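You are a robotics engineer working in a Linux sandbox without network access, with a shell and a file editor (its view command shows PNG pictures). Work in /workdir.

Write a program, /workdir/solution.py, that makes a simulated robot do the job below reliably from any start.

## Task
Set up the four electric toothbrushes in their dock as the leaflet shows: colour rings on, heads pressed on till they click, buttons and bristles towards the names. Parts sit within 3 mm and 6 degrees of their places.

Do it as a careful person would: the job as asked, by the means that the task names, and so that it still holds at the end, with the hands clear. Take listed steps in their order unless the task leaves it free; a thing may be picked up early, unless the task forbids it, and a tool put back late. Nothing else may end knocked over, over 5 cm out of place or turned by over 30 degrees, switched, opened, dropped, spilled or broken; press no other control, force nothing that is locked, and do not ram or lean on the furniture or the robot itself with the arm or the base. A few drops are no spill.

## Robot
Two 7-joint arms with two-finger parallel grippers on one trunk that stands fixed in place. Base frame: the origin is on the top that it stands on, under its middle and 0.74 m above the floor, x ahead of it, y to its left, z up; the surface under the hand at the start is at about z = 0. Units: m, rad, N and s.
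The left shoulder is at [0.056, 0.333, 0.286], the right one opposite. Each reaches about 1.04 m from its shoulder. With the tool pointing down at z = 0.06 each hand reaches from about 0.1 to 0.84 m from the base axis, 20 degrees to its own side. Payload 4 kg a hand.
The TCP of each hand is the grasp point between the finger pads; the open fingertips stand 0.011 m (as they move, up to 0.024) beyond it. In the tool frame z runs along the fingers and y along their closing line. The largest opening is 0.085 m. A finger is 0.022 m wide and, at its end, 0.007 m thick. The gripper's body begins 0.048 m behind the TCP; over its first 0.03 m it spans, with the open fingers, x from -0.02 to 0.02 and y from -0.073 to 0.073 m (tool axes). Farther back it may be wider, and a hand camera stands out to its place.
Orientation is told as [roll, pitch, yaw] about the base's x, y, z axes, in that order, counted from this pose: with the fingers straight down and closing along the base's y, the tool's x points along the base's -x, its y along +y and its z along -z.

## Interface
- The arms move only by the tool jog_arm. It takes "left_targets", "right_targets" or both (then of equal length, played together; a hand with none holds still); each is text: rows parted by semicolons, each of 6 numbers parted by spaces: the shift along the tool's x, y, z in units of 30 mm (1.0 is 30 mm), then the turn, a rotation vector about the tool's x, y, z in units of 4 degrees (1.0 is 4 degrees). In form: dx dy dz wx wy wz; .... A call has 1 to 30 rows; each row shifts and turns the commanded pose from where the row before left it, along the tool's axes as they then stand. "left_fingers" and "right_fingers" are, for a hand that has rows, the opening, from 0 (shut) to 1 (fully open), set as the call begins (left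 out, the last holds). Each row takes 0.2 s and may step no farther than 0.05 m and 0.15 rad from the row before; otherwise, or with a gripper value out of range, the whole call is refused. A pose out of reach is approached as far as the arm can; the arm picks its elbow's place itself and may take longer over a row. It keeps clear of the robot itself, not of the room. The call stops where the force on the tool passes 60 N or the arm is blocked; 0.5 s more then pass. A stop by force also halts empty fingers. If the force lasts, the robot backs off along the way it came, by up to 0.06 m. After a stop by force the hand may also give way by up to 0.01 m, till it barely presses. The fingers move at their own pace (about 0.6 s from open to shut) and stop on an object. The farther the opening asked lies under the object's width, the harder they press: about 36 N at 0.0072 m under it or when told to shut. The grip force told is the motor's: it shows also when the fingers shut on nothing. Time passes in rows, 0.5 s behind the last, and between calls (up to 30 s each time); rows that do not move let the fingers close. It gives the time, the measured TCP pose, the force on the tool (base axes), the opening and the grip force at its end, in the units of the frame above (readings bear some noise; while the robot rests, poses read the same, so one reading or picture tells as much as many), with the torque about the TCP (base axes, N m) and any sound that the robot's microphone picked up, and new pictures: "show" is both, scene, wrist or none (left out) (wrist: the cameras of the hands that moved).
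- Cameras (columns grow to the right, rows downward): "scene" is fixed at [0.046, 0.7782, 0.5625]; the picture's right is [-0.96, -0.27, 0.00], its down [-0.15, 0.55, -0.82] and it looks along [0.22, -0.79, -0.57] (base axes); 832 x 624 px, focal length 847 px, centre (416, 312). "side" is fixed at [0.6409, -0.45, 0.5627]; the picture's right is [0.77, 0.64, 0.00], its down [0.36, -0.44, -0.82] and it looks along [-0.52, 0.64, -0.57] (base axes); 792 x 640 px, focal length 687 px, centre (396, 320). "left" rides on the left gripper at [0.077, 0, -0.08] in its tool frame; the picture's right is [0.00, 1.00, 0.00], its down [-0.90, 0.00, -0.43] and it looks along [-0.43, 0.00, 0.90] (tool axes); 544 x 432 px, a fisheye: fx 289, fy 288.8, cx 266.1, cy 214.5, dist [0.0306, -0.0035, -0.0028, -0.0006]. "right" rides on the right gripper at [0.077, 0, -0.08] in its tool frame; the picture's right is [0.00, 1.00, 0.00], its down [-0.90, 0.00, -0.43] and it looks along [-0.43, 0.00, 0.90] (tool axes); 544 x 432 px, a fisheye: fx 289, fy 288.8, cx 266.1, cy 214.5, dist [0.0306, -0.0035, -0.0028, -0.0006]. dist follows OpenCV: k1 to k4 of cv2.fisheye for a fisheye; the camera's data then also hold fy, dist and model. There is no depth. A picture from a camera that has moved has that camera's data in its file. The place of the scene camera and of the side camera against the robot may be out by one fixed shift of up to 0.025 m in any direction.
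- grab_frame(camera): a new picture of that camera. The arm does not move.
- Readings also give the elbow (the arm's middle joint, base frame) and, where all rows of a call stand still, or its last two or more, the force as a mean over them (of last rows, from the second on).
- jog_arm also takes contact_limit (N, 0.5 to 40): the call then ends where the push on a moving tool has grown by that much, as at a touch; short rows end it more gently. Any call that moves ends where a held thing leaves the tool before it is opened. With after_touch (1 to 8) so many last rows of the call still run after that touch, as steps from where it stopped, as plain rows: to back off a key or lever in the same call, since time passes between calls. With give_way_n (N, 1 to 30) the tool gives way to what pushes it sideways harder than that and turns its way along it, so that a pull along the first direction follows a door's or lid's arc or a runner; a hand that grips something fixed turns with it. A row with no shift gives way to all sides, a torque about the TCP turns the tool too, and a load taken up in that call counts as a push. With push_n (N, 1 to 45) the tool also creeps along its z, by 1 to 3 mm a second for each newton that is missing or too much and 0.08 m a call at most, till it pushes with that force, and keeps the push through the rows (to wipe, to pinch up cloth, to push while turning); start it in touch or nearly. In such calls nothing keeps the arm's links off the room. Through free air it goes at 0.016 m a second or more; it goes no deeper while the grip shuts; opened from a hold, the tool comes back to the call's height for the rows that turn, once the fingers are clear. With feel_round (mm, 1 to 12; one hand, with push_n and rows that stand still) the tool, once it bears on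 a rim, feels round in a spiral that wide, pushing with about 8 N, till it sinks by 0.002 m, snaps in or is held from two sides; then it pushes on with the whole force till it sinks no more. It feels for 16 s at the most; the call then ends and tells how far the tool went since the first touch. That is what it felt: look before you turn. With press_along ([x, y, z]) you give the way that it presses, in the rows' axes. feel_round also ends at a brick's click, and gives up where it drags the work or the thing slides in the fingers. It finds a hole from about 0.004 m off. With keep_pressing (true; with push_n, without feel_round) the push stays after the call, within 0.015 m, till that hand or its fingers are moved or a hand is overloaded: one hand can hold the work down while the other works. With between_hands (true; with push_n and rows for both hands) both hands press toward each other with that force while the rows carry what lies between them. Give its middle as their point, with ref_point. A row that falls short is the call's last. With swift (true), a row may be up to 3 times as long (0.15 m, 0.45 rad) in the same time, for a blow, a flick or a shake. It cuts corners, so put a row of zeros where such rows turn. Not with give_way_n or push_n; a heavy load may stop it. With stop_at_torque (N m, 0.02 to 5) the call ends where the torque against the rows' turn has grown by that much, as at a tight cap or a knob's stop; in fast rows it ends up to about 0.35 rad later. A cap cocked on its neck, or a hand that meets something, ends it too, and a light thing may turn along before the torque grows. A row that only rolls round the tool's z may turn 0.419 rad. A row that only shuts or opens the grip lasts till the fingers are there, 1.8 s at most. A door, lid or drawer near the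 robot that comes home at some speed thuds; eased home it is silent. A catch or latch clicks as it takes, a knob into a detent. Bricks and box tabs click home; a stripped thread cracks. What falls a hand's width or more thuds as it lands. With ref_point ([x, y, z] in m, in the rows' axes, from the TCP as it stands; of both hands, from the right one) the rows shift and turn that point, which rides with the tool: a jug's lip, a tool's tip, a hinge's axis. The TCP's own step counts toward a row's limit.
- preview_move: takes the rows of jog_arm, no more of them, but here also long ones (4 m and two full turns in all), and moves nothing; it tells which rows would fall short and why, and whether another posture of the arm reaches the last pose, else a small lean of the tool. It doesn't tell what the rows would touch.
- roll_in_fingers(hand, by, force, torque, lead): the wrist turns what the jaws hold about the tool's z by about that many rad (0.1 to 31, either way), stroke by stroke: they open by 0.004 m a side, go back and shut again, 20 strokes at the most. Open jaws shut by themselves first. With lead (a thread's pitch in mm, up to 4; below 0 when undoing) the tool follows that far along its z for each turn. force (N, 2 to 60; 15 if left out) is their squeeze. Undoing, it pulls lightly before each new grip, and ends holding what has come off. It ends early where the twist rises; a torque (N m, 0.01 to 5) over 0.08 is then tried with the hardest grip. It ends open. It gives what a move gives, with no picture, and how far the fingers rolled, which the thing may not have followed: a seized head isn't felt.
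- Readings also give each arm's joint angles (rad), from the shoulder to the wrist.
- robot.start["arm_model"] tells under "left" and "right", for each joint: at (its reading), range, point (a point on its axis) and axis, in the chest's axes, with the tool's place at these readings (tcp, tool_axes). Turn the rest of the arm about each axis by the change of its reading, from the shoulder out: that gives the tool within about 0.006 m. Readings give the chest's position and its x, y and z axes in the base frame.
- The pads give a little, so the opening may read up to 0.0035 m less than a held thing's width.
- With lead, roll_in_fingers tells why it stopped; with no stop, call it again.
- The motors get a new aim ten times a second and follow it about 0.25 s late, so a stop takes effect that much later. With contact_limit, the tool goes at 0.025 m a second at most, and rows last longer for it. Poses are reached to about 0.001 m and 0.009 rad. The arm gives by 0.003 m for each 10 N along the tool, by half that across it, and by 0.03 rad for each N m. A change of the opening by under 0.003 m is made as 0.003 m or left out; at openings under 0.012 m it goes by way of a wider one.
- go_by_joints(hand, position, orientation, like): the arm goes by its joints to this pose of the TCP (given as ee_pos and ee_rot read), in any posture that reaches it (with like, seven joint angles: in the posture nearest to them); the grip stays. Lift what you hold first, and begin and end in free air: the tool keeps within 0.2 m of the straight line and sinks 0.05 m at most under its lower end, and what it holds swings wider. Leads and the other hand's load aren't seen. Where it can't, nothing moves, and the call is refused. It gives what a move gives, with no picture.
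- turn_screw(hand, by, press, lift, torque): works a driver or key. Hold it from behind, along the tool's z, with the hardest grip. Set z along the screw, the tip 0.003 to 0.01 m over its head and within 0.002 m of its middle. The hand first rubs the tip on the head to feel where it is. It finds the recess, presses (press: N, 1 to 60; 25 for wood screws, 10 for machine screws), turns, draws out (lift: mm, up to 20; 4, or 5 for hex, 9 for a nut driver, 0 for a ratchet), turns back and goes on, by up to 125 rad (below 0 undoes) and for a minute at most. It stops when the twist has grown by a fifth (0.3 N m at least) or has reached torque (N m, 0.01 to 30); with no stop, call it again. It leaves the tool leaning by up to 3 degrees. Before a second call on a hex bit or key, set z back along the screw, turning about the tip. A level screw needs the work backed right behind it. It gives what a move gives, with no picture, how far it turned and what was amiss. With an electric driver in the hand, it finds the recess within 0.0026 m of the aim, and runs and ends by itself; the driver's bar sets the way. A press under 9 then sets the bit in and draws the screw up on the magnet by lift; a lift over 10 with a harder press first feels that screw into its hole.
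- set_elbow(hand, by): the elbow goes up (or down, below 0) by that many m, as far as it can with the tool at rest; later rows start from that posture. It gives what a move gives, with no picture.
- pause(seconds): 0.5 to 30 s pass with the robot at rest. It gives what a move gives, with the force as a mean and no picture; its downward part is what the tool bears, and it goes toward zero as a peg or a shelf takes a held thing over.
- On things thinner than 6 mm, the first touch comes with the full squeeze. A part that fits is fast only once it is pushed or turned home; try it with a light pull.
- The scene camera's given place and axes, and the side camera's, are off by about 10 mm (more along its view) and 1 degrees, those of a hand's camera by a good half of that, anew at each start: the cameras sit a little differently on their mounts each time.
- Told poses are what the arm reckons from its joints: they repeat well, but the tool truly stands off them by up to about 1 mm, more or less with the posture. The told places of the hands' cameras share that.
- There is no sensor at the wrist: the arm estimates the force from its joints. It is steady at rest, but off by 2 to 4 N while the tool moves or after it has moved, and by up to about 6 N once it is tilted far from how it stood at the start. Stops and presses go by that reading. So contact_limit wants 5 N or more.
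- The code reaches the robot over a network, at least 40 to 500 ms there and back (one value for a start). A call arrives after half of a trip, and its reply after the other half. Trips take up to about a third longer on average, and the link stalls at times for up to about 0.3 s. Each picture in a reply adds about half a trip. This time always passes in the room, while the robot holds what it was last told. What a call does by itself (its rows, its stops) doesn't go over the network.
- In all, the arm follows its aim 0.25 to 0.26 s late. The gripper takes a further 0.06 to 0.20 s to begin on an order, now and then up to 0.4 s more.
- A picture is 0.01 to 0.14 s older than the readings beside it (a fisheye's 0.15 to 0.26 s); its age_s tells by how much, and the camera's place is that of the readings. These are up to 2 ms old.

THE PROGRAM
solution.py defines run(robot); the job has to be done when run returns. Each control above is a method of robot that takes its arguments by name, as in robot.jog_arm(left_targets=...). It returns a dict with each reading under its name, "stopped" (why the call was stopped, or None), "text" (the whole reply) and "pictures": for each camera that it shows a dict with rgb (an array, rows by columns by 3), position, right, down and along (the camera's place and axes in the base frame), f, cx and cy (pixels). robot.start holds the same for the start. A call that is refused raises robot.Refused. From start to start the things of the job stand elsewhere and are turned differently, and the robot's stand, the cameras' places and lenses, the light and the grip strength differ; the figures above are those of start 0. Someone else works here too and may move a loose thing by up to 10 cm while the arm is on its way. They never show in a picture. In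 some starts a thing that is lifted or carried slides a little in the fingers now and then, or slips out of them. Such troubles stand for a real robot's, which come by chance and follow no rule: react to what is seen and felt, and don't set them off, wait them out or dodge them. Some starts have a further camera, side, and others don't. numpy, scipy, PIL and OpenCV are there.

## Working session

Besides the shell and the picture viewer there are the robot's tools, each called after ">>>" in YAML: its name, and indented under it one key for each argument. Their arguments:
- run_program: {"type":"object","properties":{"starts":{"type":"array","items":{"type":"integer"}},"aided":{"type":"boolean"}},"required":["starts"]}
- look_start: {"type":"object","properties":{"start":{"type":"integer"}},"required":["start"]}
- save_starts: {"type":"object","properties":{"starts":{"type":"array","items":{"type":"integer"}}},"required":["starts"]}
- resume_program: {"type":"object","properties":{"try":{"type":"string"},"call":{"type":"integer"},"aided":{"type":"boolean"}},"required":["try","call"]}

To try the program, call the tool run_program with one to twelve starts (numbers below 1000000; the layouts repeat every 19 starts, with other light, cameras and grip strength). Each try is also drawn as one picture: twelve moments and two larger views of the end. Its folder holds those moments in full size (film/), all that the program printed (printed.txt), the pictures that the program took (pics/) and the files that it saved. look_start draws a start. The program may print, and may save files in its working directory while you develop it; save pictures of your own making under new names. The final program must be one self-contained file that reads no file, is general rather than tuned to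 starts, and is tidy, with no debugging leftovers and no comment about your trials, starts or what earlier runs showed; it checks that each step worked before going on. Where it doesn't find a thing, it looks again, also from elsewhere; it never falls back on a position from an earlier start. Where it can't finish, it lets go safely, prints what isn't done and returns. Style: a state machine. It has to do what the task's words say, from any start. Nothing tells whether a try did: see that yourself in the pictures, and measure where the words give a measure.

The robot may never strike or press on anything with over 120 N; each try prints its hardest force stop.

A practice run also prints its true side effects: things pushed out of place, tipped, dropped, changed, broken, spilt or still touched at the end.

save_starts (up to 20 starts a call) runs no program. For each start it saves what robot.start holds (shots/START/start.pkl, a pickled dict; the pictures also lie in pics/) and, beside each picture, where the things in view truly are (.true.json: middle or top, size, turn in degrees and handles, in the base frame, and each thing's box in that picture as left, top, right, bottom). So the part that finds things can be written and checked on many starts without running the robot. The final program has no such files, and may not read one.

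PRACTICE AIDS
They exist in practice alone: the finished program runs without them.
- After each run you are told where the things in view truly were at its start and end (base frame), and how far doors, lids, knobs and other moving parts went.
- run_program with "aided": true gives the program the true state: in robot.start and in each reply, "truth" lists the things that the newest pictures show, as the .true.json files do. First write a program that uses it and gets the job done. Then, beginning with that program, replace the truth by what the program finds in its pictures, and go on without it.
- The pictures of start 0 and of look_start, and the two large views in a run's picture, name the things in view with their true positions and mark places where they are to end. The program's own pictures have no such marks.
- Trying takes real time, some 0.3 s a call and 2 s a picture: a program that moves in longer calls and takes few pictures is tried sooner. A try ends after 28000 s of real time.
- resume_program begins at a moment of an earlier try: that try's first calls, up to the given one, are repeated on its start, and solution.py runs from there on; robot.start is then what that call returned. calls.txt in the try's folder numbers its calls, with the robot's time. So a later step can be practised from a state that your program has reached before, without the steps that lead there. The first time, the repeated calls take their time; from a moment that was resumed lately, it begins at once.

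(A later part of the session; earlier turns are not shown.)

```bash
cd /workdir; cat src/d*.py src/e*.py
```

```text
# ---------------------------------------------------------------- pictures

# Each colour as its hue, the leeway in hue (both in degrees), and its ranges of saturation and lightness.
COLOURS = {
    "table": (-38, 15, 0.19, 0.65, -1.4, 1.0),
    "white": (0, 999, -1, 0.19, 0.10, 9),
    "black": (0, 999, -1, 0.24, -9, -0.1),
    "pink": (20, 18, 0.16, 9, -0.6, 9),
    "green": (-138, 28, 0.22, 9, -1.0, 9),
    "red": (-10, 14, 0.48, 9, -1.4, 0.7),
    "purple": (50, 20, 0.24, 9, -1.0, 0.9),
    "yellow": (-77, 17, 0.36, 9, -0.9, 1.0),
    "blue": (120, 26, 0.16, 9, -1.0, 0.75),
    "bristle": (162, 26, 0.12, 9, -0.9, 9),
}
# Weights under which the change in tint from a handle's body to its grey panel sums to more than 1.
PANEL_STEPS = {"black": (0, 0, 2.4), "white": (0, 0, -5.9), "pink": (-7.8, -2.9, 0), "green": (5.3, 4.8, 0)}
TABLE_TINT = np.array([0.27, -0.21, 0.0])


def ramp(value, width):
    return np.clip(0.5 + value / width, 0, 1)


def likeness(tints, colour):
    """How well each tint matches the colour, from 0 to 1."""
    hue, leeway, palest, fullest, darkest, lightest = COLOURS[colour]
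    red, blue, light = np.moveaxis(tints, -1, 0)
    saturation = np.hypot(red, blue)
    off = np.abs(np.degrees(wrap(np.arctan2(blue, red) - math.radians(hue))))
    return (ramp(leeway - off, 8) * ramp(saturation - palest, 0.08) * ramp(fullest - saturation, 0.08)
            * ramp(light - darkest, 0.3) * ramp(lightest - light, 0.3))


class View:
    """One picture of a hand's camera, with the place that it was taken from."""

    def __init__(self, picture, hand):
        self.hand = hand
        self.rgb = np.asarray(picture["rgb"])
        self.opening = hand.opening
        self.focal = np.array([picture["f"], picture.get("fy", picture["f"])])
        self.centre = np.array([picture["cx"], picture["cy"]])
        self.bend = np.append(np.asarray(picture["dist"], float)[::-1], 1.0)
        axes = turn(turn_of(np.array([picture["right"], picture["down"], picture["along"]]).T @ CAMERA_AXES.T))
        self.tool = picture["position"] - axes @ CAMERA_PLACE, axes
        self.size = np.array(self.rgb.shape[1::-1])
        self.light = cv2.GaussianBlur((self.rgb / np.float32(255)) ** 2.2, (0, 0), 0.7)
        self.gripper = Space()
        for middle, half in hand_boxes(hand.opening):
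            self.gripper.add_box(self.tool[0] + axes @ middle, axes, half)
        self.lattice = grid(np.arange(0.0, self.size[1], 4), np.arange(0.0, self.size[0], 4))[:, ::-1]
        self.screens = self.depth = self.tones = None

    @property
    def place(self):
        shift, spin = self.hand.mount
        return self.tool[0] + self.tool[1] @ (OPEN_TIP + shift + spin @ (CAMERA_PLACE - OPEN_TIP))

    @property
    def axes(self):
        return self.tool[1] @ self.hand.mount[1] @ CAMERA_AXES

    def project(self, points):
        local = (points - self.place) @ self.axes
        aside = length(local[..., :2]) + 1e-12
        angle = np.minimum(np.arctan2(aside, local[..., 2]), 1.6)
        bent = angle * np.polyval(self.bend, angle ** 2)
        return self.centre + self.focal * local[..., :2] * (bent / aside)[..., None]

    def rays(self, pixels):
        flat = (pixels - self.centre) / self.focal
        angle = bent = length(flat) + 1e-12
        for _ in range(5):
            angle = bent / np.polyval(self.bend, angle ** 2)
        local = np.concatenate([flat * (np.sin(angle) / bent)[..., None], np.cos(angle)[..., None]], -1)
        return local @ self.axes.T

    def shows(self, pixels, margin):
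        within = (pixels > margin).all(-1) & (pixels < self.size - 1 - margin).all(-1)
        return within & (length((pixels - self.centre) / self.focal) < 1.08)

    def on_level(self, pixels, height):
        """Where the pixels' rays meet the level plane at that height."""
        rays = self.rays(pixels)
        return self.place + rays * ((height - self.place[2]) / np.minimum(rays[..., 2:], -0.02))

    @staticmethod
    def sample(image, pixels):
        """The image's values at the pixels, zero outside of it."""
        flat = pixels.reshape(-1, 2).astype(np.float32)
        padded = np.concatenate([flat, np.zeros((1024 - len(flat) % 1024, 2), np.float32)]).reshape(-1, 1024, 2)
        values = cv2.remap(image, padded, None, cv2.INTER_LINEAR).reshape((-1,) + image.shape[2:])
        return values[:len(flat)].reshape(pixels.shape[:-1] + image.shape[2:])

    def screen(self, space):
        """Notes what stands in the camera's way, besides its own gripper."""
        depth = Space(space, self.gripper).depth(self.place, self.rays(self.lattice))
        depth = np.where(self.shows(self.lattice, -1), np.minimum(depth, 3.0), 0).astype(np.float32)
        self.depth = cv2.erode(depth.reshape(math.ceil(self.size[1] / 4), -1), np.ones((3, 3)))
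        self.screens = space
        if self.tones is None:
            self.tones = self._tones()

    def past(self, space):
        """The same picture, with more things in the camera's way."""
        view = copy.copy(self)
        view.screen(Space(self.screens, space))
        return view

    def _tones(self):
        """Red and blue against green, and lightness, with the table as the reference for the light's cast and strength.

        Highlights are bleached, and have less of the cast.
        """
        logs = np.log(cv2.GaussianBlur(self.rgb.astype(np.float32), (0, 0), 0.7) + 8)
        tint = np.dstack([logs[..., 0] - logs[..., 1], logs[..., 2] - logs[..., 1], logs.mean(-1)])
        spots = self.on_level(self.lattice, 0.0)
        values = tint[::4, ::4].reshape(-1, 3)[self.sees(spots) & (length(spots - WORKPLACE) < 0.45)]
        brown = values[(values[:, 0] > 0.17) & (values[:, 1] < -0.1) & (np.abs(values[:, :2].sum(1)) < 0.22)]
        if len(brown) > 300:
            self.hand.table_tint = np.median(brown, 0)
        unbleached = np.where([True, True, False], np.clip(2 * (5.55 - tint[..., 2:]), 0, 1), 1)
        return (tint - unbleached * (self.hand.table_tint - TABLE_TINT)).astype(np.float32)

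    def sees(self, points):
        return self.sample(self.depth, self.project(points) / 4) > length(points - self.place)

    def tints(self, points):
        return self.sample(self.tones, self.project(points))

    def bleached(self, points):
        """Whether glare leaves no colour at each point."""
        return self.sample(self.light, self.project(points)).min(-1) > 0.85



# ---------------------------------------------------------------- fitting shapes to edges
#
# An outline is a table with one row per edge point, in the thing's own frame: the point, the direction
# across the edge as seen from the eye, and the shade (1: darker outside, -1: brighter outside, 0: either).

def crease(eye, points, along, outward, shade):
    """The outline of an edge that is fixed on the thing."""
    across = unit(np.cross(along, points - eye))
    across *= np.sign((across * outward).sum(-1))[:, None]
    return np.column_stack([points, across, np.full(len(points), shade)])


def rim(eye, middle, radius, shade=0, count=32, facing=UP):
    """The edge round a cylinder's end, as far as the cylinder itself does not hide it."""
    spokes = circle(count) @ frame_along(facing).T
    points = middle + radius * spokes
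    seen = (((eye - points) * spokes).sum(-1) > 0) | ((eye - middle) @ facing > 0)
    return crease(eye, points, np.cross(facing, spokes), spokes, shade)[seen]


def line(eye, start, end, outward, shade=0, count=20):
    return crease(eye, np.linspace(start, end, count), np.subtract(end, start), outward, shade)


def flanks(eye, profile, heights, shade=0):
    """The silhouette of a turned body whose profile is given as rows of height and radius."""
    levels, radii = np.transpose(profile)
    radius = np.interp(heights, levels, radii)
    slope = (np.interp(heights + 0.001, levels, radii) - np.interp(heights - 0.001, levels, radii)) / 0.002
    cosine = (radius + slope * (eye[2] - heights)) / max(length(eye[:2]), 1e-6)
    seen = np.abs(cosine) < 0.97
    angle = math.atan2(eye[1], eye[0]) + np.outer([1, -1], np.arccos(cosine[seen])).ravel()
    radius, slope, heights = (np.tile(values[seen], 2) for values in (radius, slope, heights))
    across = unit(np.column_stack([np.cos(angle), np.sin(angle), -slope]))
    shades = np.full(len(angle), shade)
    return np.column_stack([radius * np.cos(angle), radius * np.sin(angle), heights, across, shades])


class Edges:
    """The edges that one picture shows near a thing's outline."""

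    def __init__(self, view, outline, pose, reach, cover):
        position, axes = pose
        table = outline((view.place - position) @ axes)
        points, across = position + table[:, :3] @ axes.T, table[:, 3:6] @ axes.T
        pixels = view.project(points)
        seen = view.shows(pixels, 4)
        if outline is not finger_outline:
            seen &= ~view.gripper.hides(view.place, points + 0.001 * across)
        if cover:
            seen &= ~cover.hides(view.place, points)
        points, across, pixels, shade = points[seen], across[seen], pixels[seen], table[seen, 6]
        normal = (view.project(points + 1e-4 * across) - pixels) / 1e-4
        self.view, self.points, self.pixels, self.normal = view, points, pixels, unit(normal)
        self.gain = across * length(normal)[:, None]
        self.offset, self.strength = self._search(shade, reach)
        self.found = self.strength > 0.45

    def _search(self, shade, reach):
        steps = np.arange(-reach - 1, reach + 1.01, 0.25)
        colours = self.view.sample(self.view.light, self.pixels[:, None] + self.normal[:, None] * steps[:, None])
        fall = colours[:, :-4] - colours[:, 4:]
        strength = np.where(shade[:, None] == 0, length(fall), shade[:, None] * fall.sum(-1) / math.sqrt(3))
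        left, middle, right, steps = strength[:, :-2], strength[:, 1:-1], strength[:, 2:], steps[3:-3]
        brightness = colours[:, 3:-3].mean(-1) + 0.004
        peaks = np.where((middle >= left) & (middle > right), middle, 0) * 7 / brightness ** 0.75
        best = (np.sqrt(np.abs(peaks)) * np.sign(peaks) * np.exp(-0.5 * (steps / reach) ** 2)).argmax(1)
        left, middle, right, peak = (values[np.arange(len(best)), best] for values in (left, middle, right, peaks))
        return steps[best] + 0.125 * (left - right) / np.minimum(left - 2 * middle + right, -1e-6), peak

    def weights(self):
        """How much each point's edge counts; points that crowd on one pixel count as one."""
        crowd = (length(self.pixels[:, None] - self.pixels) < 1).sum(1)
        return np.sqrt(np.maximum(self.strength, 0)) / crowd

    def pose_columns(self, pivot, frame):
        """How the outline moves in the picture as the thing shifts and turns along the frame's axes."""
        return np.column_stack([self.gain @ frame, np.cross(self.points - pivot, self.gain) @ frame])


def solve(columns, offsets, spread, gone, scale):
    """The robust least squares step, under a prior of that spread from which the estimate has gone so far."""
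    step = np.zeros(len(spread))
    for width in (4 * scale, 2 * scale, scale, scale, scale):
        weight = 1 / (1 + ((offsets - columns @ step) / width) ** 2) ** 2
        information = columns.T @ (columns * weight[:, None]) + np.diag(spread ** -2.0)
        step = np.linalg.solve(information, columns.T @ (weight * offsets) - gone / spread ** 2)
    return step, information


class Fit:
    """A thing's pose, refined on the edges in some pictures.

    spread tells how far the first guess may be off: shifts and turns along the frame's axes, about the pivot.
    """

    def __init__(self, outline, pose, views, spread, reach=4.0, cover=None, frame=np.eye(3), pivot=None):
        position, axes = pose
        pivot = position if pivot is None else pivot
        gone = np.zeros(6)
        self.pose = pose
        for reach in np.geomspace(reach, 1.5, 5):
            edges = [Edges(view, outline, self.pose, reach, cover) for view in views]
            found = np.concatenate([e.found for e in edges])
            columns = np.concatenate([e.pose_columns(pivot + frame @ gone[:3], frame) for e in edges])
            offsets = np.concatenate([e.offset for e in edges])
            step, information = solve(columns[found], offsets[found], np.array(spread), gone, 0.4 * reach)
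            gone += step
            spin = turn(frame @ gone[3:])
            self.pose = pivot + frame @ gone[:3] + spin @ (position - pivot), spin @ axes
        self.agrees = found & (np.abs(offsets - columns @ step) < 0.8)
        self.count = int(self.agrees.sum())
        self.strength = np.concatenate([e.weights() for e in edges])[self.agrees].sum()
        self.shown = len(found)
        self.support = self.count / max(self.shown, 1)
        self.doubt = np.sqrt(np.diag(np.linalg.inv(information)))
        self.edges, self.change = edges, gone


def sight_fingers(views):
    """Finds how a camera is shifted on its hand, from where its pictures show the open fingertips."""
    view = copy.copy(views[0])
    view.light = np.median([each.light for each in views], 0)
    tips, axes = compose(view.tool, (OPEN_TIP, np.eye(3)))
    guesses = grid(*[np.linspace(-0.018, 0.018, 7)] * 3)
    fits = [Fit(finger_outline, (view.tool[0] + axes @ guess, axes), [view], (0.008,) * 3 + (0.012,) * 3, 9, None,
                axes, tips + axes @ guess) for guess in guesses]
    best = np.argmax([fit.strength for fit in fits])
    view.hand.mount = view.hand.mount[0] - guesses[best] - fits[best].change[:3], view.hand.mount[1]


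def calibrate(views, outline, pose, reach):
    """Finds how the cameras are turned about the fingertips, and the pose of a thing that they show on the table."""
    hands = list({view.hand.side: view.hand for view in views}.values())
    spread = np.array([0.02, 0.02, 0.0005, 0.001, 0.001, 0.1] + [0.012] * 3 * len(hands))
    for reach in np.geomspace(reach, 1.5, 7):
        columns, offsets = [], []
        for view in views:
            edges = Edges(view, outline, pose, reach, None)
            mount = -edges.pose_columns(*compose(view.tool, (OPEN_TIP, np.eye(3))))[:, 3:]
            block = [edges.pose_columns(pose[0], np.eye(3))] + [mount * (hand is view.hand) for hand in hands]
            columns.append(np.hstack(block)[edges.found])
            offsets.append(edges.offset[edges.found])
        gone = np.concatenate([[0, 0, pose[0][2], *turn_of(pose[1] @ about_z(-yaw_of(pose[1])))[:2], 0]]
                              + [turn_of(hand.mount[1]) for hand in hands])
        step, _ = solve(np.concatenate(columns) / 3, np.concatenate(offsets) / 3, spread, gone, 0.4 * reach / 3)
        pose = pose[0] + step[:3], turn(step[3:6]) @ pose[1]
        for hand, change in zip(hands, step[6:].reshape(-1, 3)):
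            hand.mount = hand.mount[0], turn(change) @ hand.mount[1]
    return pose


def finger_outline(eye):
    """The end and the far side of each open finger's pad."""
    corners = [np.array([-0.0114, side * 0.043, 0.0105]) for side in (1, -1)]
    ends = [line(eye, corner + (0.004, 0, 0), corner + (0.017, 0, 0), UP, -1, 10) for corner in corners]
    sides = [line(eye, corner - 0.005 * UP, corner - 0.02 * UP, (-1, 0, 0), -1, 10) for corner in corners]
    return np.concatenate(ends + sides)


def dock_outline(eye):
    parts = [rim(eye, dot, 0.0047, count=12) for dot in DOTS]
    for top in SOCKETS + UP * (RIM_TOP - DOCK_TOP):
        parts += [rim(eye, top, 0.0186, 1), rim(eye, top, 0.0142, -1)]
    return np.concatenate(parts)


def slab_outline(eye, half, corner, height, shade=1):
    """The silhouette of a flat block with rounded corners."""
    spokes = np.concatenate([circle(24), np.repeat(circle(4), 14, 0)]).round(9)
    slide = np.where(spokes == 0, np.append(np.zeros(24), np.tile(np.linspace(-1, 1, 14), 4))[:, None], np.sign(spokes))
    points = slide * [half[0] - corner, half[1] - corner, 0] + corner * spokes
    points[:, 2] = np.where(((eye - points) * spokes).sum(-1) > 0, 0.3 * height, 0.9 * height)
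    return crease(eye, points, np.cross(UP, spokes), spokes, shade)


def dock_body_outline(eye):
    return slab_outline(eye, DOCK_HALF, 0.027, DOCK_TOP)


def handle_outline(eye):
    return np.concatenate([flanks(eye, HANDLE_PROFILE, np.arange(0.006, 0.137, 0.004)),
                           flanks(eye, ((0, 0.002), (1, 0.002)), np.linspace(0.155, 0.167, 6)),
                           rim(eye, UP * 0.001, 0.0133, facing=-UP),
                           rim(eye, UP * SHOULDER, 0.009, count=24),
                           rim(eye, UP * NECK_TOP, 0.0046, count=12)])


def panel_outline(eye):
    """The edges of the grey panel and the button on a handle's front."""
    spokes = apply(about_z(np.linspace(-PANEL_ANGLE, PANEL_ANGLE, 8)), FRONT)
    around = np.cross(UP, spokes)
    heights = np.linspace(PANEL_FOOT + 0.004, PANEL_TOP - 0.004, 14)
    edges = [crease(eye, 0.0136 * spokes[i] + np.outer(heights, UP), UP, around[i], 0) for i in (0, -1)]
    edges += [crease(eye, 0.0136 * spokes[1:-1] + UP * z, around[1:-1], UP, 0) for z in (PANEL_FOOT, PANEL_TOP)]
    table = np.concatenate(edges + [rim(eye, BUTTON, BUTTON_RADIUS, count=10, facing=FRONT)])
    sight = eye - table[:, :3]
    ahead = (unit(table[:, :2]) * sight[:, :2]).sum(1)
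    return table[(ahead > 0.2 * length(sight)) & (ahead > np.sqrt(0.7 * length(sight)) * length(sight[:, :2]))]


def ring_outline(eye):
    """A ring's silhouette and the edge of its hole; from near by, the edges that its bright top has as well."""
    spokes = circle(28)
    near = spokes @ eye > RING_OUTER

    def edge(radius, height, where, shade=0):
        return crease(eye, radius * spokes + height * UP, np.cross(UP, spokes), spokes, shade)[where]

    edges = [edge(RING_OUTER, RING_HEIGHT, ~near), edge(RING_INNER, RING_HEIGHT, near), edge(RING_OUTER, 0, near),
             edge(RING_INNER, RING_HEIGHT, ~near, -1),
             flanks(eye, ((0, RING_OUTER), (1, RING_OUTER)), np.linspace(0.002, 0.006, 3))]
    if length(eye) < 0.16:
        through = length(RING_INNER * spokes[:, :2] + eye[:2] * RING_HEIGHT / eye[2]) < RING_INNER - 0.001
        edges += [edge(RING_OUTER, RING_HEIGHT, spokes @ eye > 0.6 * length(eye[:2]), 1), edge(RING_INNER, 0, through)]
    return np.concatenate(edges)


def head_outline(eye):
    """The stem, and the disc with its tuft of bristles, which may hide some of the stem."""
    disc, axes = UP * DISC_AT, frame_along(FRONT)
    stem = np.concatenate([flanks(eye, HEAD_PROFILE, np.arange(0.002, 0.056, 0.003)),
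                           rim(eye, UP * 0.0005, 0.007, facing=-UP)])
    stem = stem[from_segment(disc + 0.004 * FRONT, stem[:, :3], eye) > DISC_RADIUS]
    sides = flanks((eye - disc) @ axes, TUFT_PROFILE, np.array([-0.0005, 0.001, 0.0025, 0.0055, 0.007, 0.0085, 0.01]))
    return np.concatenate([stem, np.column_stack([disc + sides[:, :3] @ axes.T, sides[:, 3:6] @ axes.T, sides[:, 6]]),
                           rim(eye, disc - 0.003 * FRONT, 0.0062, count=20, facing=-FRONT),
                           rim(eye, disc + 0.0035 * FRONT, DISC_RADIUS, count=20, facing=FRONT),
                           rim(eye, disc + 0.011 * FRONT, 0.006, count=20, facing=FRONT)])


def holder_outline(eye):
    return slab_outline(eye, HOLDER_HALF, 0.018, HOLDER_TOP)


def leaflet_outline(eye):
    """The leaflet's frame lies in the middle of its lower edge."""
    slope = np.array([0, LEAFLET_DEPTH, LEAFLET_TOP])
    corner = np.array([LEAFLET_HALF, 0, 0.002])
    sides = [line(eye, corner * (side, 1, 1), corner * (side, 1, 1) + 0.5 * slope, (side, 0, 0), 1) for side in (1, -1)]
    return np.concatenate(sides + [line(eye, corner * (-1, 1, 1), corner, FRONT, 1, count=40)])
```

```bash
cd /workdir; cat src/f*.py src/g*.py
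```

```text
# ---------------------------------------------------------------- finding things

CELL = 0.005
CELLS = grid(np.arange(-60, 200) * CELL, np.arange(-200, 200) * CELL, [0.0]).reshape(260, 400, 3)
FLAT = (0.01, 0.01, 0.0003, 0.002, 0.002, 0.1)


def cell_of(points):
    """The row and column of the cell under each point."""
    index = np.rint((points[..., :2] - CELLS[0, 0, :2]) / CELL).astype(int)
    return tuple(np.moveaxis(np.clip(index, 0, np.array(CELLS.shape[:2]) - 1), -1, 0))


def top_view(views, colour, height):
    """For each cell, the share of the pictures that show that colour there, and how many show it at all."""
    points = CELLS + height * UP
    total, count = np.zeros((2,) + CELLS.shape[:2], np.float32)
    for view in views:
        seen = view.sees(points)
        total[seen] += likeness(view.tints(points[seen]), colour)
        count += seen
    return (total + 0.02) / (count + 0.1), count


def match(zones, span, count):
    """The poses on the table at which each zone (image, x from, x to, y from, y to) lies best on its image."""
    half = int(max(max(map(abs, bounds)) for _, *bounds in zones) * 1.2 / CELL) + 2
    offsets = grid(*[np.arange(-half, half + 1) * CELL] * 2, [0.0]).reshape(2 * half + 1, -1, 3)
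    best, yaws = np.zeros((2,) + CELLS.shape[:2])
    for yaw in np.arange(0, span, math.radians(5)):
        x, y, _ = np.moveaxis(offsets @ about_z(yaw), -1, 0)
        score = 1.0
        for image, left, right, near, far in zones:
            kernel = ((x >= left) & (x <= right) & (y >= near) & (y <= far)).astype(np.float32)
            score = score * cv2.filter2D(image, -1, kernel / kernel.sum(), borderType=cv2.BORDER_CONSTANT)
        yaws[score > best] = yaw
        best = np.maximum(best, score)
    poses, least = [], max(0.01, 0.2 * best.max())
    while len(poses) < count and best.max() > least:
        cell = np.unravel_index(best.argmax(), best.shape)
        poses.append((CELLS[cell], about_z(yaws[cell])))
        best[length(CELLS - CELLS[cell]) < 0.06] = 0
    return poses


def best_fit(outline, poses, views, reach, cover, least):
    """The pose of a thing on the table that the edges bear out best, if they do so well enough."""
    fits = [Fit(outline, pose, views, FLAT, reach, cover) for pose in poses]
    fits = [fit for fit in fits if fit.support > least and fit.count > 30]
    return max(fits, key=lambda fit: fit.support).pose if fits else None


def find_slabs(views, half, height):
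    """Where there may be a flat block with table round it; poses are known but for a half turn."""
    table, count = top_view(views, "table", height)
    inside = np.where(count > 0, 1 - table, table)
    around = (0.25 + 0.75 * table) * (1 - 0.6 * inside)
    x, y = half
    return match([(inside, 0.012 - x, 0, 0.007 - y, y - 0.007), (inside, 0, x - 0.012, 0.007 - y, y - 0.007),
                  (around, -x, x, y + 0.006, y + 0.02), (around, -x, x, -y - 0.02, -y - 0.006),
                  (around, x + 0.005, x + 0.02, -y, y), (around, -x - 0.02, -x - 0.005, -y, y)], math.pi, 4)


def find_dock(views, cover, calibrating=False):
    """Where glare washes out most of the sockets' edges, those that are left have to fit one way round only."""
    for pose in find_slabs(views, DOCK_HALF, DOCK_TOP):
        if calibrating:
            pose = calibrate(views, dock_body_outline, pose, 14)
        else:
            pose = Fit(dock_body_outline, pose, views, FLAT, 10, cover).pose
        fits = [Fit(dock_outline, (pose[0], pose[1] @ about_z(spin)), views, FLAT, 3, cover) for spin in (0, math.pi)]
        wrong, right = sorted(fits, key=lambda fit: fit.support)
        if right.support > np.clip(2.3 * wrong.support, 0.2 if calibrating else 0.3, 0.4) and right.count > 30:
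            return calibrate(views, dock_outline, right.pose, 3) if calibrating else right.pose
    return None


def find_holder(views, cover, dock):
    poses = [pose for pose in find_slabs(views, HOLDER_HALF, HOLDER_TOP)
             if (np.abs(compose(undo(dock), pose)[0][:2]) > DOCK_HALF).any()]
    return best_fit(holder_outline, poses, views, 6, cover, 0.35)


def find_leaflet(views, cover):
    paper, table = top_view(views, "white", 0.0)[0], 0.1 + 0.9 * top_view(views, "table", 0.0)[0]
    x = LEAFLET_HALF
    zones = [(paper, 0.01 - x, -x / 2, 0.006, 0.06), (paper, x / 2, x - 0.01, 0.006, 0.06),
             (table, -x, 0, -0.02, -0.005), (table, 0, x, -0.02, -0.005),
             (table, x + 0.01, x + 0.04, -0.02, 0.02), (table, -x - 0.04, -x - 0.01, -0.02, 0.02)]
    return best_fit(leaflet_outline, match(zones, 2 * math.pi, 1), views, 12, cover, 0.3)


def find_wall(table, leaflet):
    """The table's straight edge behind the leaflet: the way towards it, and its distance from the origin."""
    ways = apply(about_z(np.radians(np.arange(-30.0, 31))), leaflet[1][:, 1])
    reach = CELLS[table][::3] @ ways.T
    far = np.percentile(reach, 99.8, axis=0)
    best = (reach > far - 0.04).sum(0).argmax()
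    return ways[best], far[best]


def disc(radius):
    return cv2.getStructuringElement(cv2.MORPH_ELLIPSE, (2 * round(radius / CELL) + 1,) * 2)


def largest_patch(mask):
    labels, _ = ndimage.label(cv2.morphologyEx(mask.astype(np.uint8), cv2.MORPH_OPEN, disc(0.01)))
    return labels == 1 + np.bincount(labels.ravel(), minlength=2)[1:].argmax()


def hull_of(mask):
    corners = cv2.convexHull(cv2.findNonZero(mask.astype(np.uint8)))
    return cv2.fillConvexPoly(np.zeros(mask.shape, np.uint8), corners, 1) > 0


# ---------------------------------------------------------------- the parts

YAWS = np.radians(np.arange(0, 360, 15))
STEEP_PITCHES = np.radians([0, -15, 15, -30, 30, -45, 45, -60, 60])
FLAT_PITCHES = np.radians([-45, 45, -55, 55, -65, 65, -75, 75, -90, 90])
CROSS_PITCHES = np.concatenate([STEEP_PITCHES + math.pi / 2, STEEP_PITCHES - math.pi / 2])


def probe_table(*groups):
    """Probes as colours and rows of point, offset across the line of sight, and weight (below 0: not that colour)."""
    rows = [(colour, [*point, aside, weight]) for colour, points, offsets, weight in groups
            for point in points for aside in offsets]
    return np.array([colour for colour, _ in rows]), np.array([row for _, row in rows])


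def on_axis(*heights):
    return np.outer(heights, UP)


class Part:
    """One of the things to be put in place; pose is where it was last seen.

    A ring is home once it has been seen in its seat, a head once it has clicked.

    Each kind of part tells:
      bulk                  capsules along its axis (from, to, radius)
      span, balance         its length, and the height of its centre of mass
      hold, lying_holds     the heights at which it is taken when it stands and when it lies
      width, opening, bite  its width there, how far the fingers open for it, and how deep their pads bite
      play                  how far it may swing in the fingers, about each of its axes
      seat                  the height of its seat over the socket's floor
      entry, snug           how far above the seat it can still be stuck, and how far above it is surely in
      perches               the heights above the seat at which it may come to rest
      twists                the cost of each of the YAWS as a twist in the seat
      rolls                 the turns about its axis that look different
      odds                  the odds that it stands on the table, stands on the dock or the holder, and lies
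      outline, probes       its edges, and its colours as it stands and as it lies
    """

    rolls = perches = (0.0,)
    yaw_doubt, roll_doubt, worth_a_look = 0.0, 1e-4, False

    def __init__(self, slot):
        self.slot = slot
        self.pose = None
        self.lost, self.missed, self.home = True, False, False
        self.tries = 0
        self.doubted = []

    def settle(self, pose):
        """Notes the part at a new place."""
        self.pose, self.lost = pose, False
        self.views = []

    def doubt(self):
        """Notes that the part was not borne out where it seemed to be."""
        self.doubted.append(self.middle)
        self.lost = True

    def gripped(self):
        """Notes that the fingers have shut on the part."""
        self.home = False

    def released(self, pose):
        self.pose = pose

    def looseness(self, narrowing):
        """How far the part may have slid down (the likeliest first) and how far it may have swung about each axis,
        in fingers that have closed by that much since they took it."""
        return (0.0, 0.0025, 0.005, 0.008), self.play

    @property
    def radius(self):
        return self.bulk[0][2]

    @property
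    def middle(self):
        return self.pose[0] + self.balance * self.pose[1][:, 2]

    @property
    def upright(self):
        return self.pose[1][2, 2] > 0.9

    @property
    def plumb(self):
        return self.pose[1][2, 2] > math.cos(math.radians(4))

    def capsules(self, pose):
        return [(pose[0] + low * pose[1][:, 2], pose[0] + high * pose[1][:, 2], radius)
                for low, high, radius in self.bulk]

    def lowest(self, pose):
        return min(min(start[2], end[2]) - radius for start, end, radius in self.capsules(pose))

    def solid(self, pose):
        space = Space()
        for capsule in self.capsules(pose):
            space.add_capsule(*capsule)
        return space

    def spheres(self, pose):
        return np.array([[*centre, radius + 0.004] for start, end, radius in self.capsules(pose)
                         for centre in np.linspace(start, end, 2 + int(length(end - start) / 0.015))])

    def resemblance(self, views, positions, axes, upright, cover=None, alone=True):
        """How much the pictures look as if the part were at each pose, and how much of it they show, summed.

        With alone, the same shade of its colour beside the pose counts against it.
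        """
        colours, table = self.probes if upright else self.lying_probes
        points = positions[:, None] + table[:, :3] @ inverse(axes)
        inside, outside = np.maximum(table[:, 4], 0), np.maximum(-table[:, 4], 0) * alone
        total, shown = np.zeros((2, len(positions)))
        for view in views:
            probes = points + table[:, 3:4] * unit(np.cross(points - view.place, axes[..., None, :, 2]))
            seen, tints, like = view.sees(probes), view.tints(probes), np.zeros(probes.shape[:2])
            seen &= (colours == "white") | ~view.bleached(probes)
            if cover:
                seen &= ~cover.hides(view.place, probes.reshape(-1, 3)).reshape(seen.shape)
            score = 1.0
            for colour in set(colours):
                mine = colours == colour
                like[:, mine] = likeness(tints[:, mine], colour)
                score = score * ((like * seen) @ (inside * mine)) / (seen @ (inside * mine) + 1e-6)
            spill = (like * seen) @ outside / np.maximum(seen @ outside, 1)
            if not upright:
                shade = (like * seen * tints[..., 2]) @ inside / ((like * seen) @ inside + 1e-6)
                same = like * ramp(0.2 - np.abs(tints[..., 2] - shade[:, None]), 0.2)
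                same = np.where(view.shows(view.project(probes), 1), same * (0.5 + 0.5 * seen), 1)
                spill = 1.6 * same @ outside / max(outside.sum(), 1)
            share = seen @ inside / inside.sum()
            total += share * score * np.maximum(1 - spill, 0)
            shown += share
        return total, shown

    def likelihood(self, views, pose):
        """How much of a find is left, from 0 to 1, after a look for details that the probes leave out."""
        return 1.0

    def merit(self, fit):
        """How well the edges and the colours bear out a fit of the part."""
        views = [edges.view for edges in fit.edges]
        colours = [self.resemblance(views, fit.pose[0][None], fit.pose[1], upright)[0] for upright in (True, False)]
        return fit.strength * math.sqrt(fit.support) * (1 + np.sum(colours) / len(views))

    def grips(self, anyhow):
        """The tool's poses in the part's frame, in rows by yaw, and the cost of each.

        With anyhow, they need not be fit for bringing a lying part upright.
        """
        up = self.pose[1][2]
        if self.upright:
            choices = YAWS, STEEP_PITCHES, [self.hold]
        elif anyhow:
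            holds = self.balance + max(0.8 * self.balance - 0.004, 0) * np.array([0, -0.5, 0.5, -1, 1])
            choices = YAWS + math.atan2(up[1], up[0]), CROSS_PITCHES, holds
        else:
            choices = YAWS + math.atan2(up[1], up[0]), FLAT_PITCHES, self.lying_holds
        yaw, pitch, hold = grid(*choices).T.reshape(3, len(YAWS), -1)
        axes = tool_axes(yaw, pitch)
        ahead, aside, down = np.moveaxis(up @ axes, -1, 0)
        spare = (self.hold if self.upright else self.radius) - 0.002
        share = np.minimum(spare / (0.011 * np.abs(ahead) + self.bite * np.abs(down) + 1e-9), 1)
        pad = np.stack([-0.011 * (1 - share) * np.sign(ahead.round(1)), 0 * share, 0.0235 - self.bite * share], -1)
        position = hold[..., None] * UP - apply(axes, pad)
        body = hand_spheres(self.opening)
        body = body[body[:, 2] < -0.05]
        centres = position[..., None, :] + body[:, :3] @ inverse(axes)
        clear = self.solid((np.zeros(3), np.eye(3))).distance(centres) > body[:, 3]
        usable = (np.abs(aside) < 0.2) & (down < -0.45) & clear.all(-1)
        slant = np.arccos(np.clip(-down, -1, 1)) if anyhow else np.abs(pitch)
        return (position, axes), np.where(usable, 2.0 * slant + (hold != hold[0, 0]), np.inf)


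class Handle(Part):
    bulk = ((0.0135, 0.115, 0.0135), (0.115, 0.138, 0.0105), (0.138, 0.167, 0.004))
    span, balance, odds = SHAFT_TOP, 0.069, (1, 0.5, 1)
    hold, width, bite, opening = 0.111, 0.0256, 0.0065, 0.042
    lying_holds, play = (0.111, 0.058, 0.015), (0.008, 0.035, 0)
    seat, entry, snug = 0.0, RIM_TOP - DOCK_TOP, 0.010
    twists = np.where(YAWS == 0, 0, 6 + np.abs(wrap(YAWS)))
    outline = staticmethod(handle_outline)

    def __init__(self, slot):
        super().__init__(slot)
        colour = BRUSHES[slot][0]
        self.name = colour + " handle"
        self.telltale = PANEL_STEPS[colour]
        self.moved_laden = False
        self.probes = probe_table((colour, on_axis(0.118, 0.130, 0.105, 0.022, 0.010), [0], 1),
                                  (colour, on_axis(0.045, 0.080), [-0.009, 0.009], 0.5),
                                  (colour, on_axis(0.020, 0.060, 0.110), [-0.021, 0.021], -1))
        self.lying_probes = probe_table((colour, on_axis(0.022, 0.116, 0.012, 0.126), [-0.004, 0.004], 1),
                                        (colour, on_axis(0.045, 0.069, 0.093), [-0.009, 0.009], 0.5),
                                        (colour, on_axis(0.020, 0.053, 0.085, 0.118), [-0.023, 0.023], -1),
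                                        (colour, on_axis(-0.014, 0.152), [-0.008, 0.008], -1))

    def settle(self, pose):
        super().settle(pose)
        self.yaw_doubt = math.inf
        self.votes = np.zeros(len(YAWS))
        self.looks = 0

    def released(self, pose):
        """Its front is to be checked again where it now stands."""
        self.pose, self.looks = pose, 0
        self.yaw_doubt += 0.08
        self.votes *= min(1, 4 / max(self.votes.max(), 1))

    def looseness(self, narrowing):
        """The fingers close further as the handle's taper slides down between them."""
        if narrowing < 0.0002:
            return (0.0,), self.play
        likeliest = np.interp(narrowing, (0.0007, 0.0012, 0.003), (0.0, 0.018, 0.025))
        return sorted(np.arange(0, 0.032, 0.003), key=lambda sag: abs(sag - likeliest)), (0.04, 0.04, 0)

    @property
    def worth_a_look(self):
        """A handle that has taken more than one try is looked at from more than one place."""
        return self.upright and self.yaw_doubt > math.radians(2 if self.tries < 2 else 1.25) and self.looks < 5

    def read_front(self, view, position, cover):
        """Takes in what a picture, which shows the handle at that position, tells of the way that it faces."""
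        self.votes += self._votes(view, position, cover)
        best, distance = self.votes.argmax(), length(view.place - position - BUTTON[2] * self.pose[1][:, 2])
        if self.votes[best] < 3:
            self.yaw_doubt = math.inf
        if self.votes[best] < 3 or distance > 0.43:
            return
        if self.votes[best] > self.votes[[-1, 0, 1]].max() + 1 or math.isinf(self.yaw_doubt):
            self._spin(YAWS[best])
            self.votes, self.yaw_doubt = np.roll(self.votes, -best), 0.15
        axes = self.pose[1]
        fit = Fit(lambda eye: np.concatenate([handle_outline(eye), panel_outline(eye)]), (position, axes), [view],
                  (0.001, 0.001, 0.001, 0.003, 0.003, 0.15), 1 / distance, cover, axes)
        panel = Fit(panel_outline, fit.pose, [view], (1e-5,) * 6, 1.5, cover)
        if panel.count >= 8 and panel.support > 0.55:
            spin, doubt = fit.change[5], math.hypot(fit.doubt[5], 0.01)
            share = self.yaw_doubt ** 2 / (self.yaw_doubt ** 2 + doubt ** 2)
            self._spin(share * spin)
            self.yaw_doubt = max(doubt * math.sqrt(share), abs(spin) * min(share, 1 - share), 0.015)

    def _spin(self, angle):
        self.pose = self.pose[0], self.pose[1] @ about_z(angle)

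    def _votes(self, view, position, cover):
        """For each turn of the handle, how much the picture speaks for a panel there."""
        spokes = apply(self.pose[1] @ about_z(np.radians(np.arange(0, 360, 5))), FRONT)
        levels = np.outer([PANEL_TOP - 0.005, PANEL_TOP + 0.005], self.pose[1][:, 2])
        points = position + 0.0135 * spokes[:, None] + levels
        sight = view.place - points[:, 0]
        head_on = (unit(sight) * spokes).sum(1)
        hidden = cover.hides(view.place, points.reshape(-1, 3)).reshape(points.shape[:2]) | ~view.sees(points)
        plain = ~hidden.any(1) & (head_on > max(0.45 * head_on.max(), 0.14))
        weight = plain * np.clip(0.5 * head_on / length(sight), 0, 1) ** 2
        contrast = (view.tints(points[:, 0]) - view.tints(points[:, 1])) @ self.telltale
        return ndimage.convolve1d(weight * np.clip(4 * (contrast - 1), -1, 1), np.ones(15), mode="wrap")[::3]


class Ring(Part):
    bulk = ((0.0039, 0.0041, RING_OUTER),)
    span, balance, odds = RING_HEIGHT, RING_HEIGHT / 2, (1, 0.9, 0.7)
    hold, width, bite, opening = 0.006, 0.0164, 0.0065, 0.030
    lying_holds, play = (RING_HEIGHT / 2,), (0.008, 0.07, 0)
    seat, entry, snug = SHOULDER, SHAFT_TOP - SHOULDER, 0.004
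    twists = np.zeros(len(YAWS))
    outline = staticmethod(ring_outline)

    def __init__(self, slot):
        super().__init__(slot)
        colour = BRUSHES[slot][1]
        self.name = colour + " ring"
        self.probes = probe_table((colour, 0.0072 * circle(8) + 0.006 * UP, [0], 1),
                                  (colour, 0.018 * circle(8) + 0.004 * UP, [0], -1))
        self.lying_probes = probe_table((colour, 0.0072 * circle(8) + 0.004 * UP, [0], 1),
                                        (colour, on_axis(0.004), [-0.016, 0.016], -1),
                                        (colour, on_axis(-0.010, 0.018), [-0.004, 0.004], -1))


class Head(Part):
    bulk = ((0.007, 0.060, 0.007), (0.068, 0.070, 0.0085))
    span, balance, odds = HEAD_LENGTH, HEAD_LENGTH / 2, (0.6, 0.4, 1)
    hold, width, bite, opening = DISC_AT, 0.0132, 0.0085, 0.026
    lying_holds, play = (0.018, 0.036), (0.05, 0.04, 0.04)
    seat, entry, snug = NECK_TOP, SHAFT_TOP - NECK_TOP, 0.017
    twists = np.where(YAWS == 0, 0, np.inf)
    rolls, perches = YAWS[::2], (0.0, 0.005, 0.010, 0.015)
    outline = staticmethod(head_outline)
    probes = probe_table(("bristle", on_axis(DISC_AT + 0.001) + 0.008 * FRONT, [-0.002, 0.002], 2),
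                         ("white", on_axis(DISC_AT + 0.003), [-0.002, 0.002], 1),
                         ("white", on_axis(0.025, 0.050), [0], 0.5),
                         ("bristle", on_axis(DISC_AT) - 0.003 * FRONT, [-0.018, 0.018], -1))
    lying_probes = probe_table(("white", on_axis(0.020, 0.057, 0.011, 0.029, 0.038, 0.048), [0], 1),
                               ("white", on_axis(0.010, 0.029, 0.048, 0.067), [-0.013, 0.013], -1),
                               ("white", on_axis(-0.009, 0.086), [0], -1))

    def __init__(self, slot):
        super().__init__(slot)
        self.name = f"head of the {BRUSHES[slot][0]} brush"
        self.pressed = False

    def settle(self, pose):
        super().settle(pose)
        self.roll_doubt = 0.3

    def gripped(self):
        self.pressed = self.home = False

    def released(self, pose):
        self.pose, self.roll_doubt = pose, 0.1

    def looseness(self, narrowing):
        """The fingers close further if the head has gone up between them, so that they hold its stem."""
        sags, play = super().looseness(narrowing)
        return (*sags, *np.arange(-0.01, -0.06, -0.005)) if narrowing > 0.0005 else sags, play

    def likelihood(self, views, pose):
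        """Much that is white and thin looks like a lying head, but for the bristles."""
        tuft = compose(pose, (np.concatenate([0.005 * circle(12), 0.009 * circle(12)]) + DISC_AT * UP, np.eye(3)))[0]
        bristles = max((likeness(view.tints(tuft), "bristle") * view.sees(tuft)).max() for view in views)
        return 1.0 if self.upright else 0.45 + 0.55 * bristles

    def grips(self, anyhow):
        """A standing head is pinched by the edge of its disc, a lying one by its stem."""
        grips, cost = super().grips(anyhow)
        return grips, cost + np.where(self.upright & (np.abs(grips[1][..., 1] @ FRONT) > 0.1), np.inf, 0)
```

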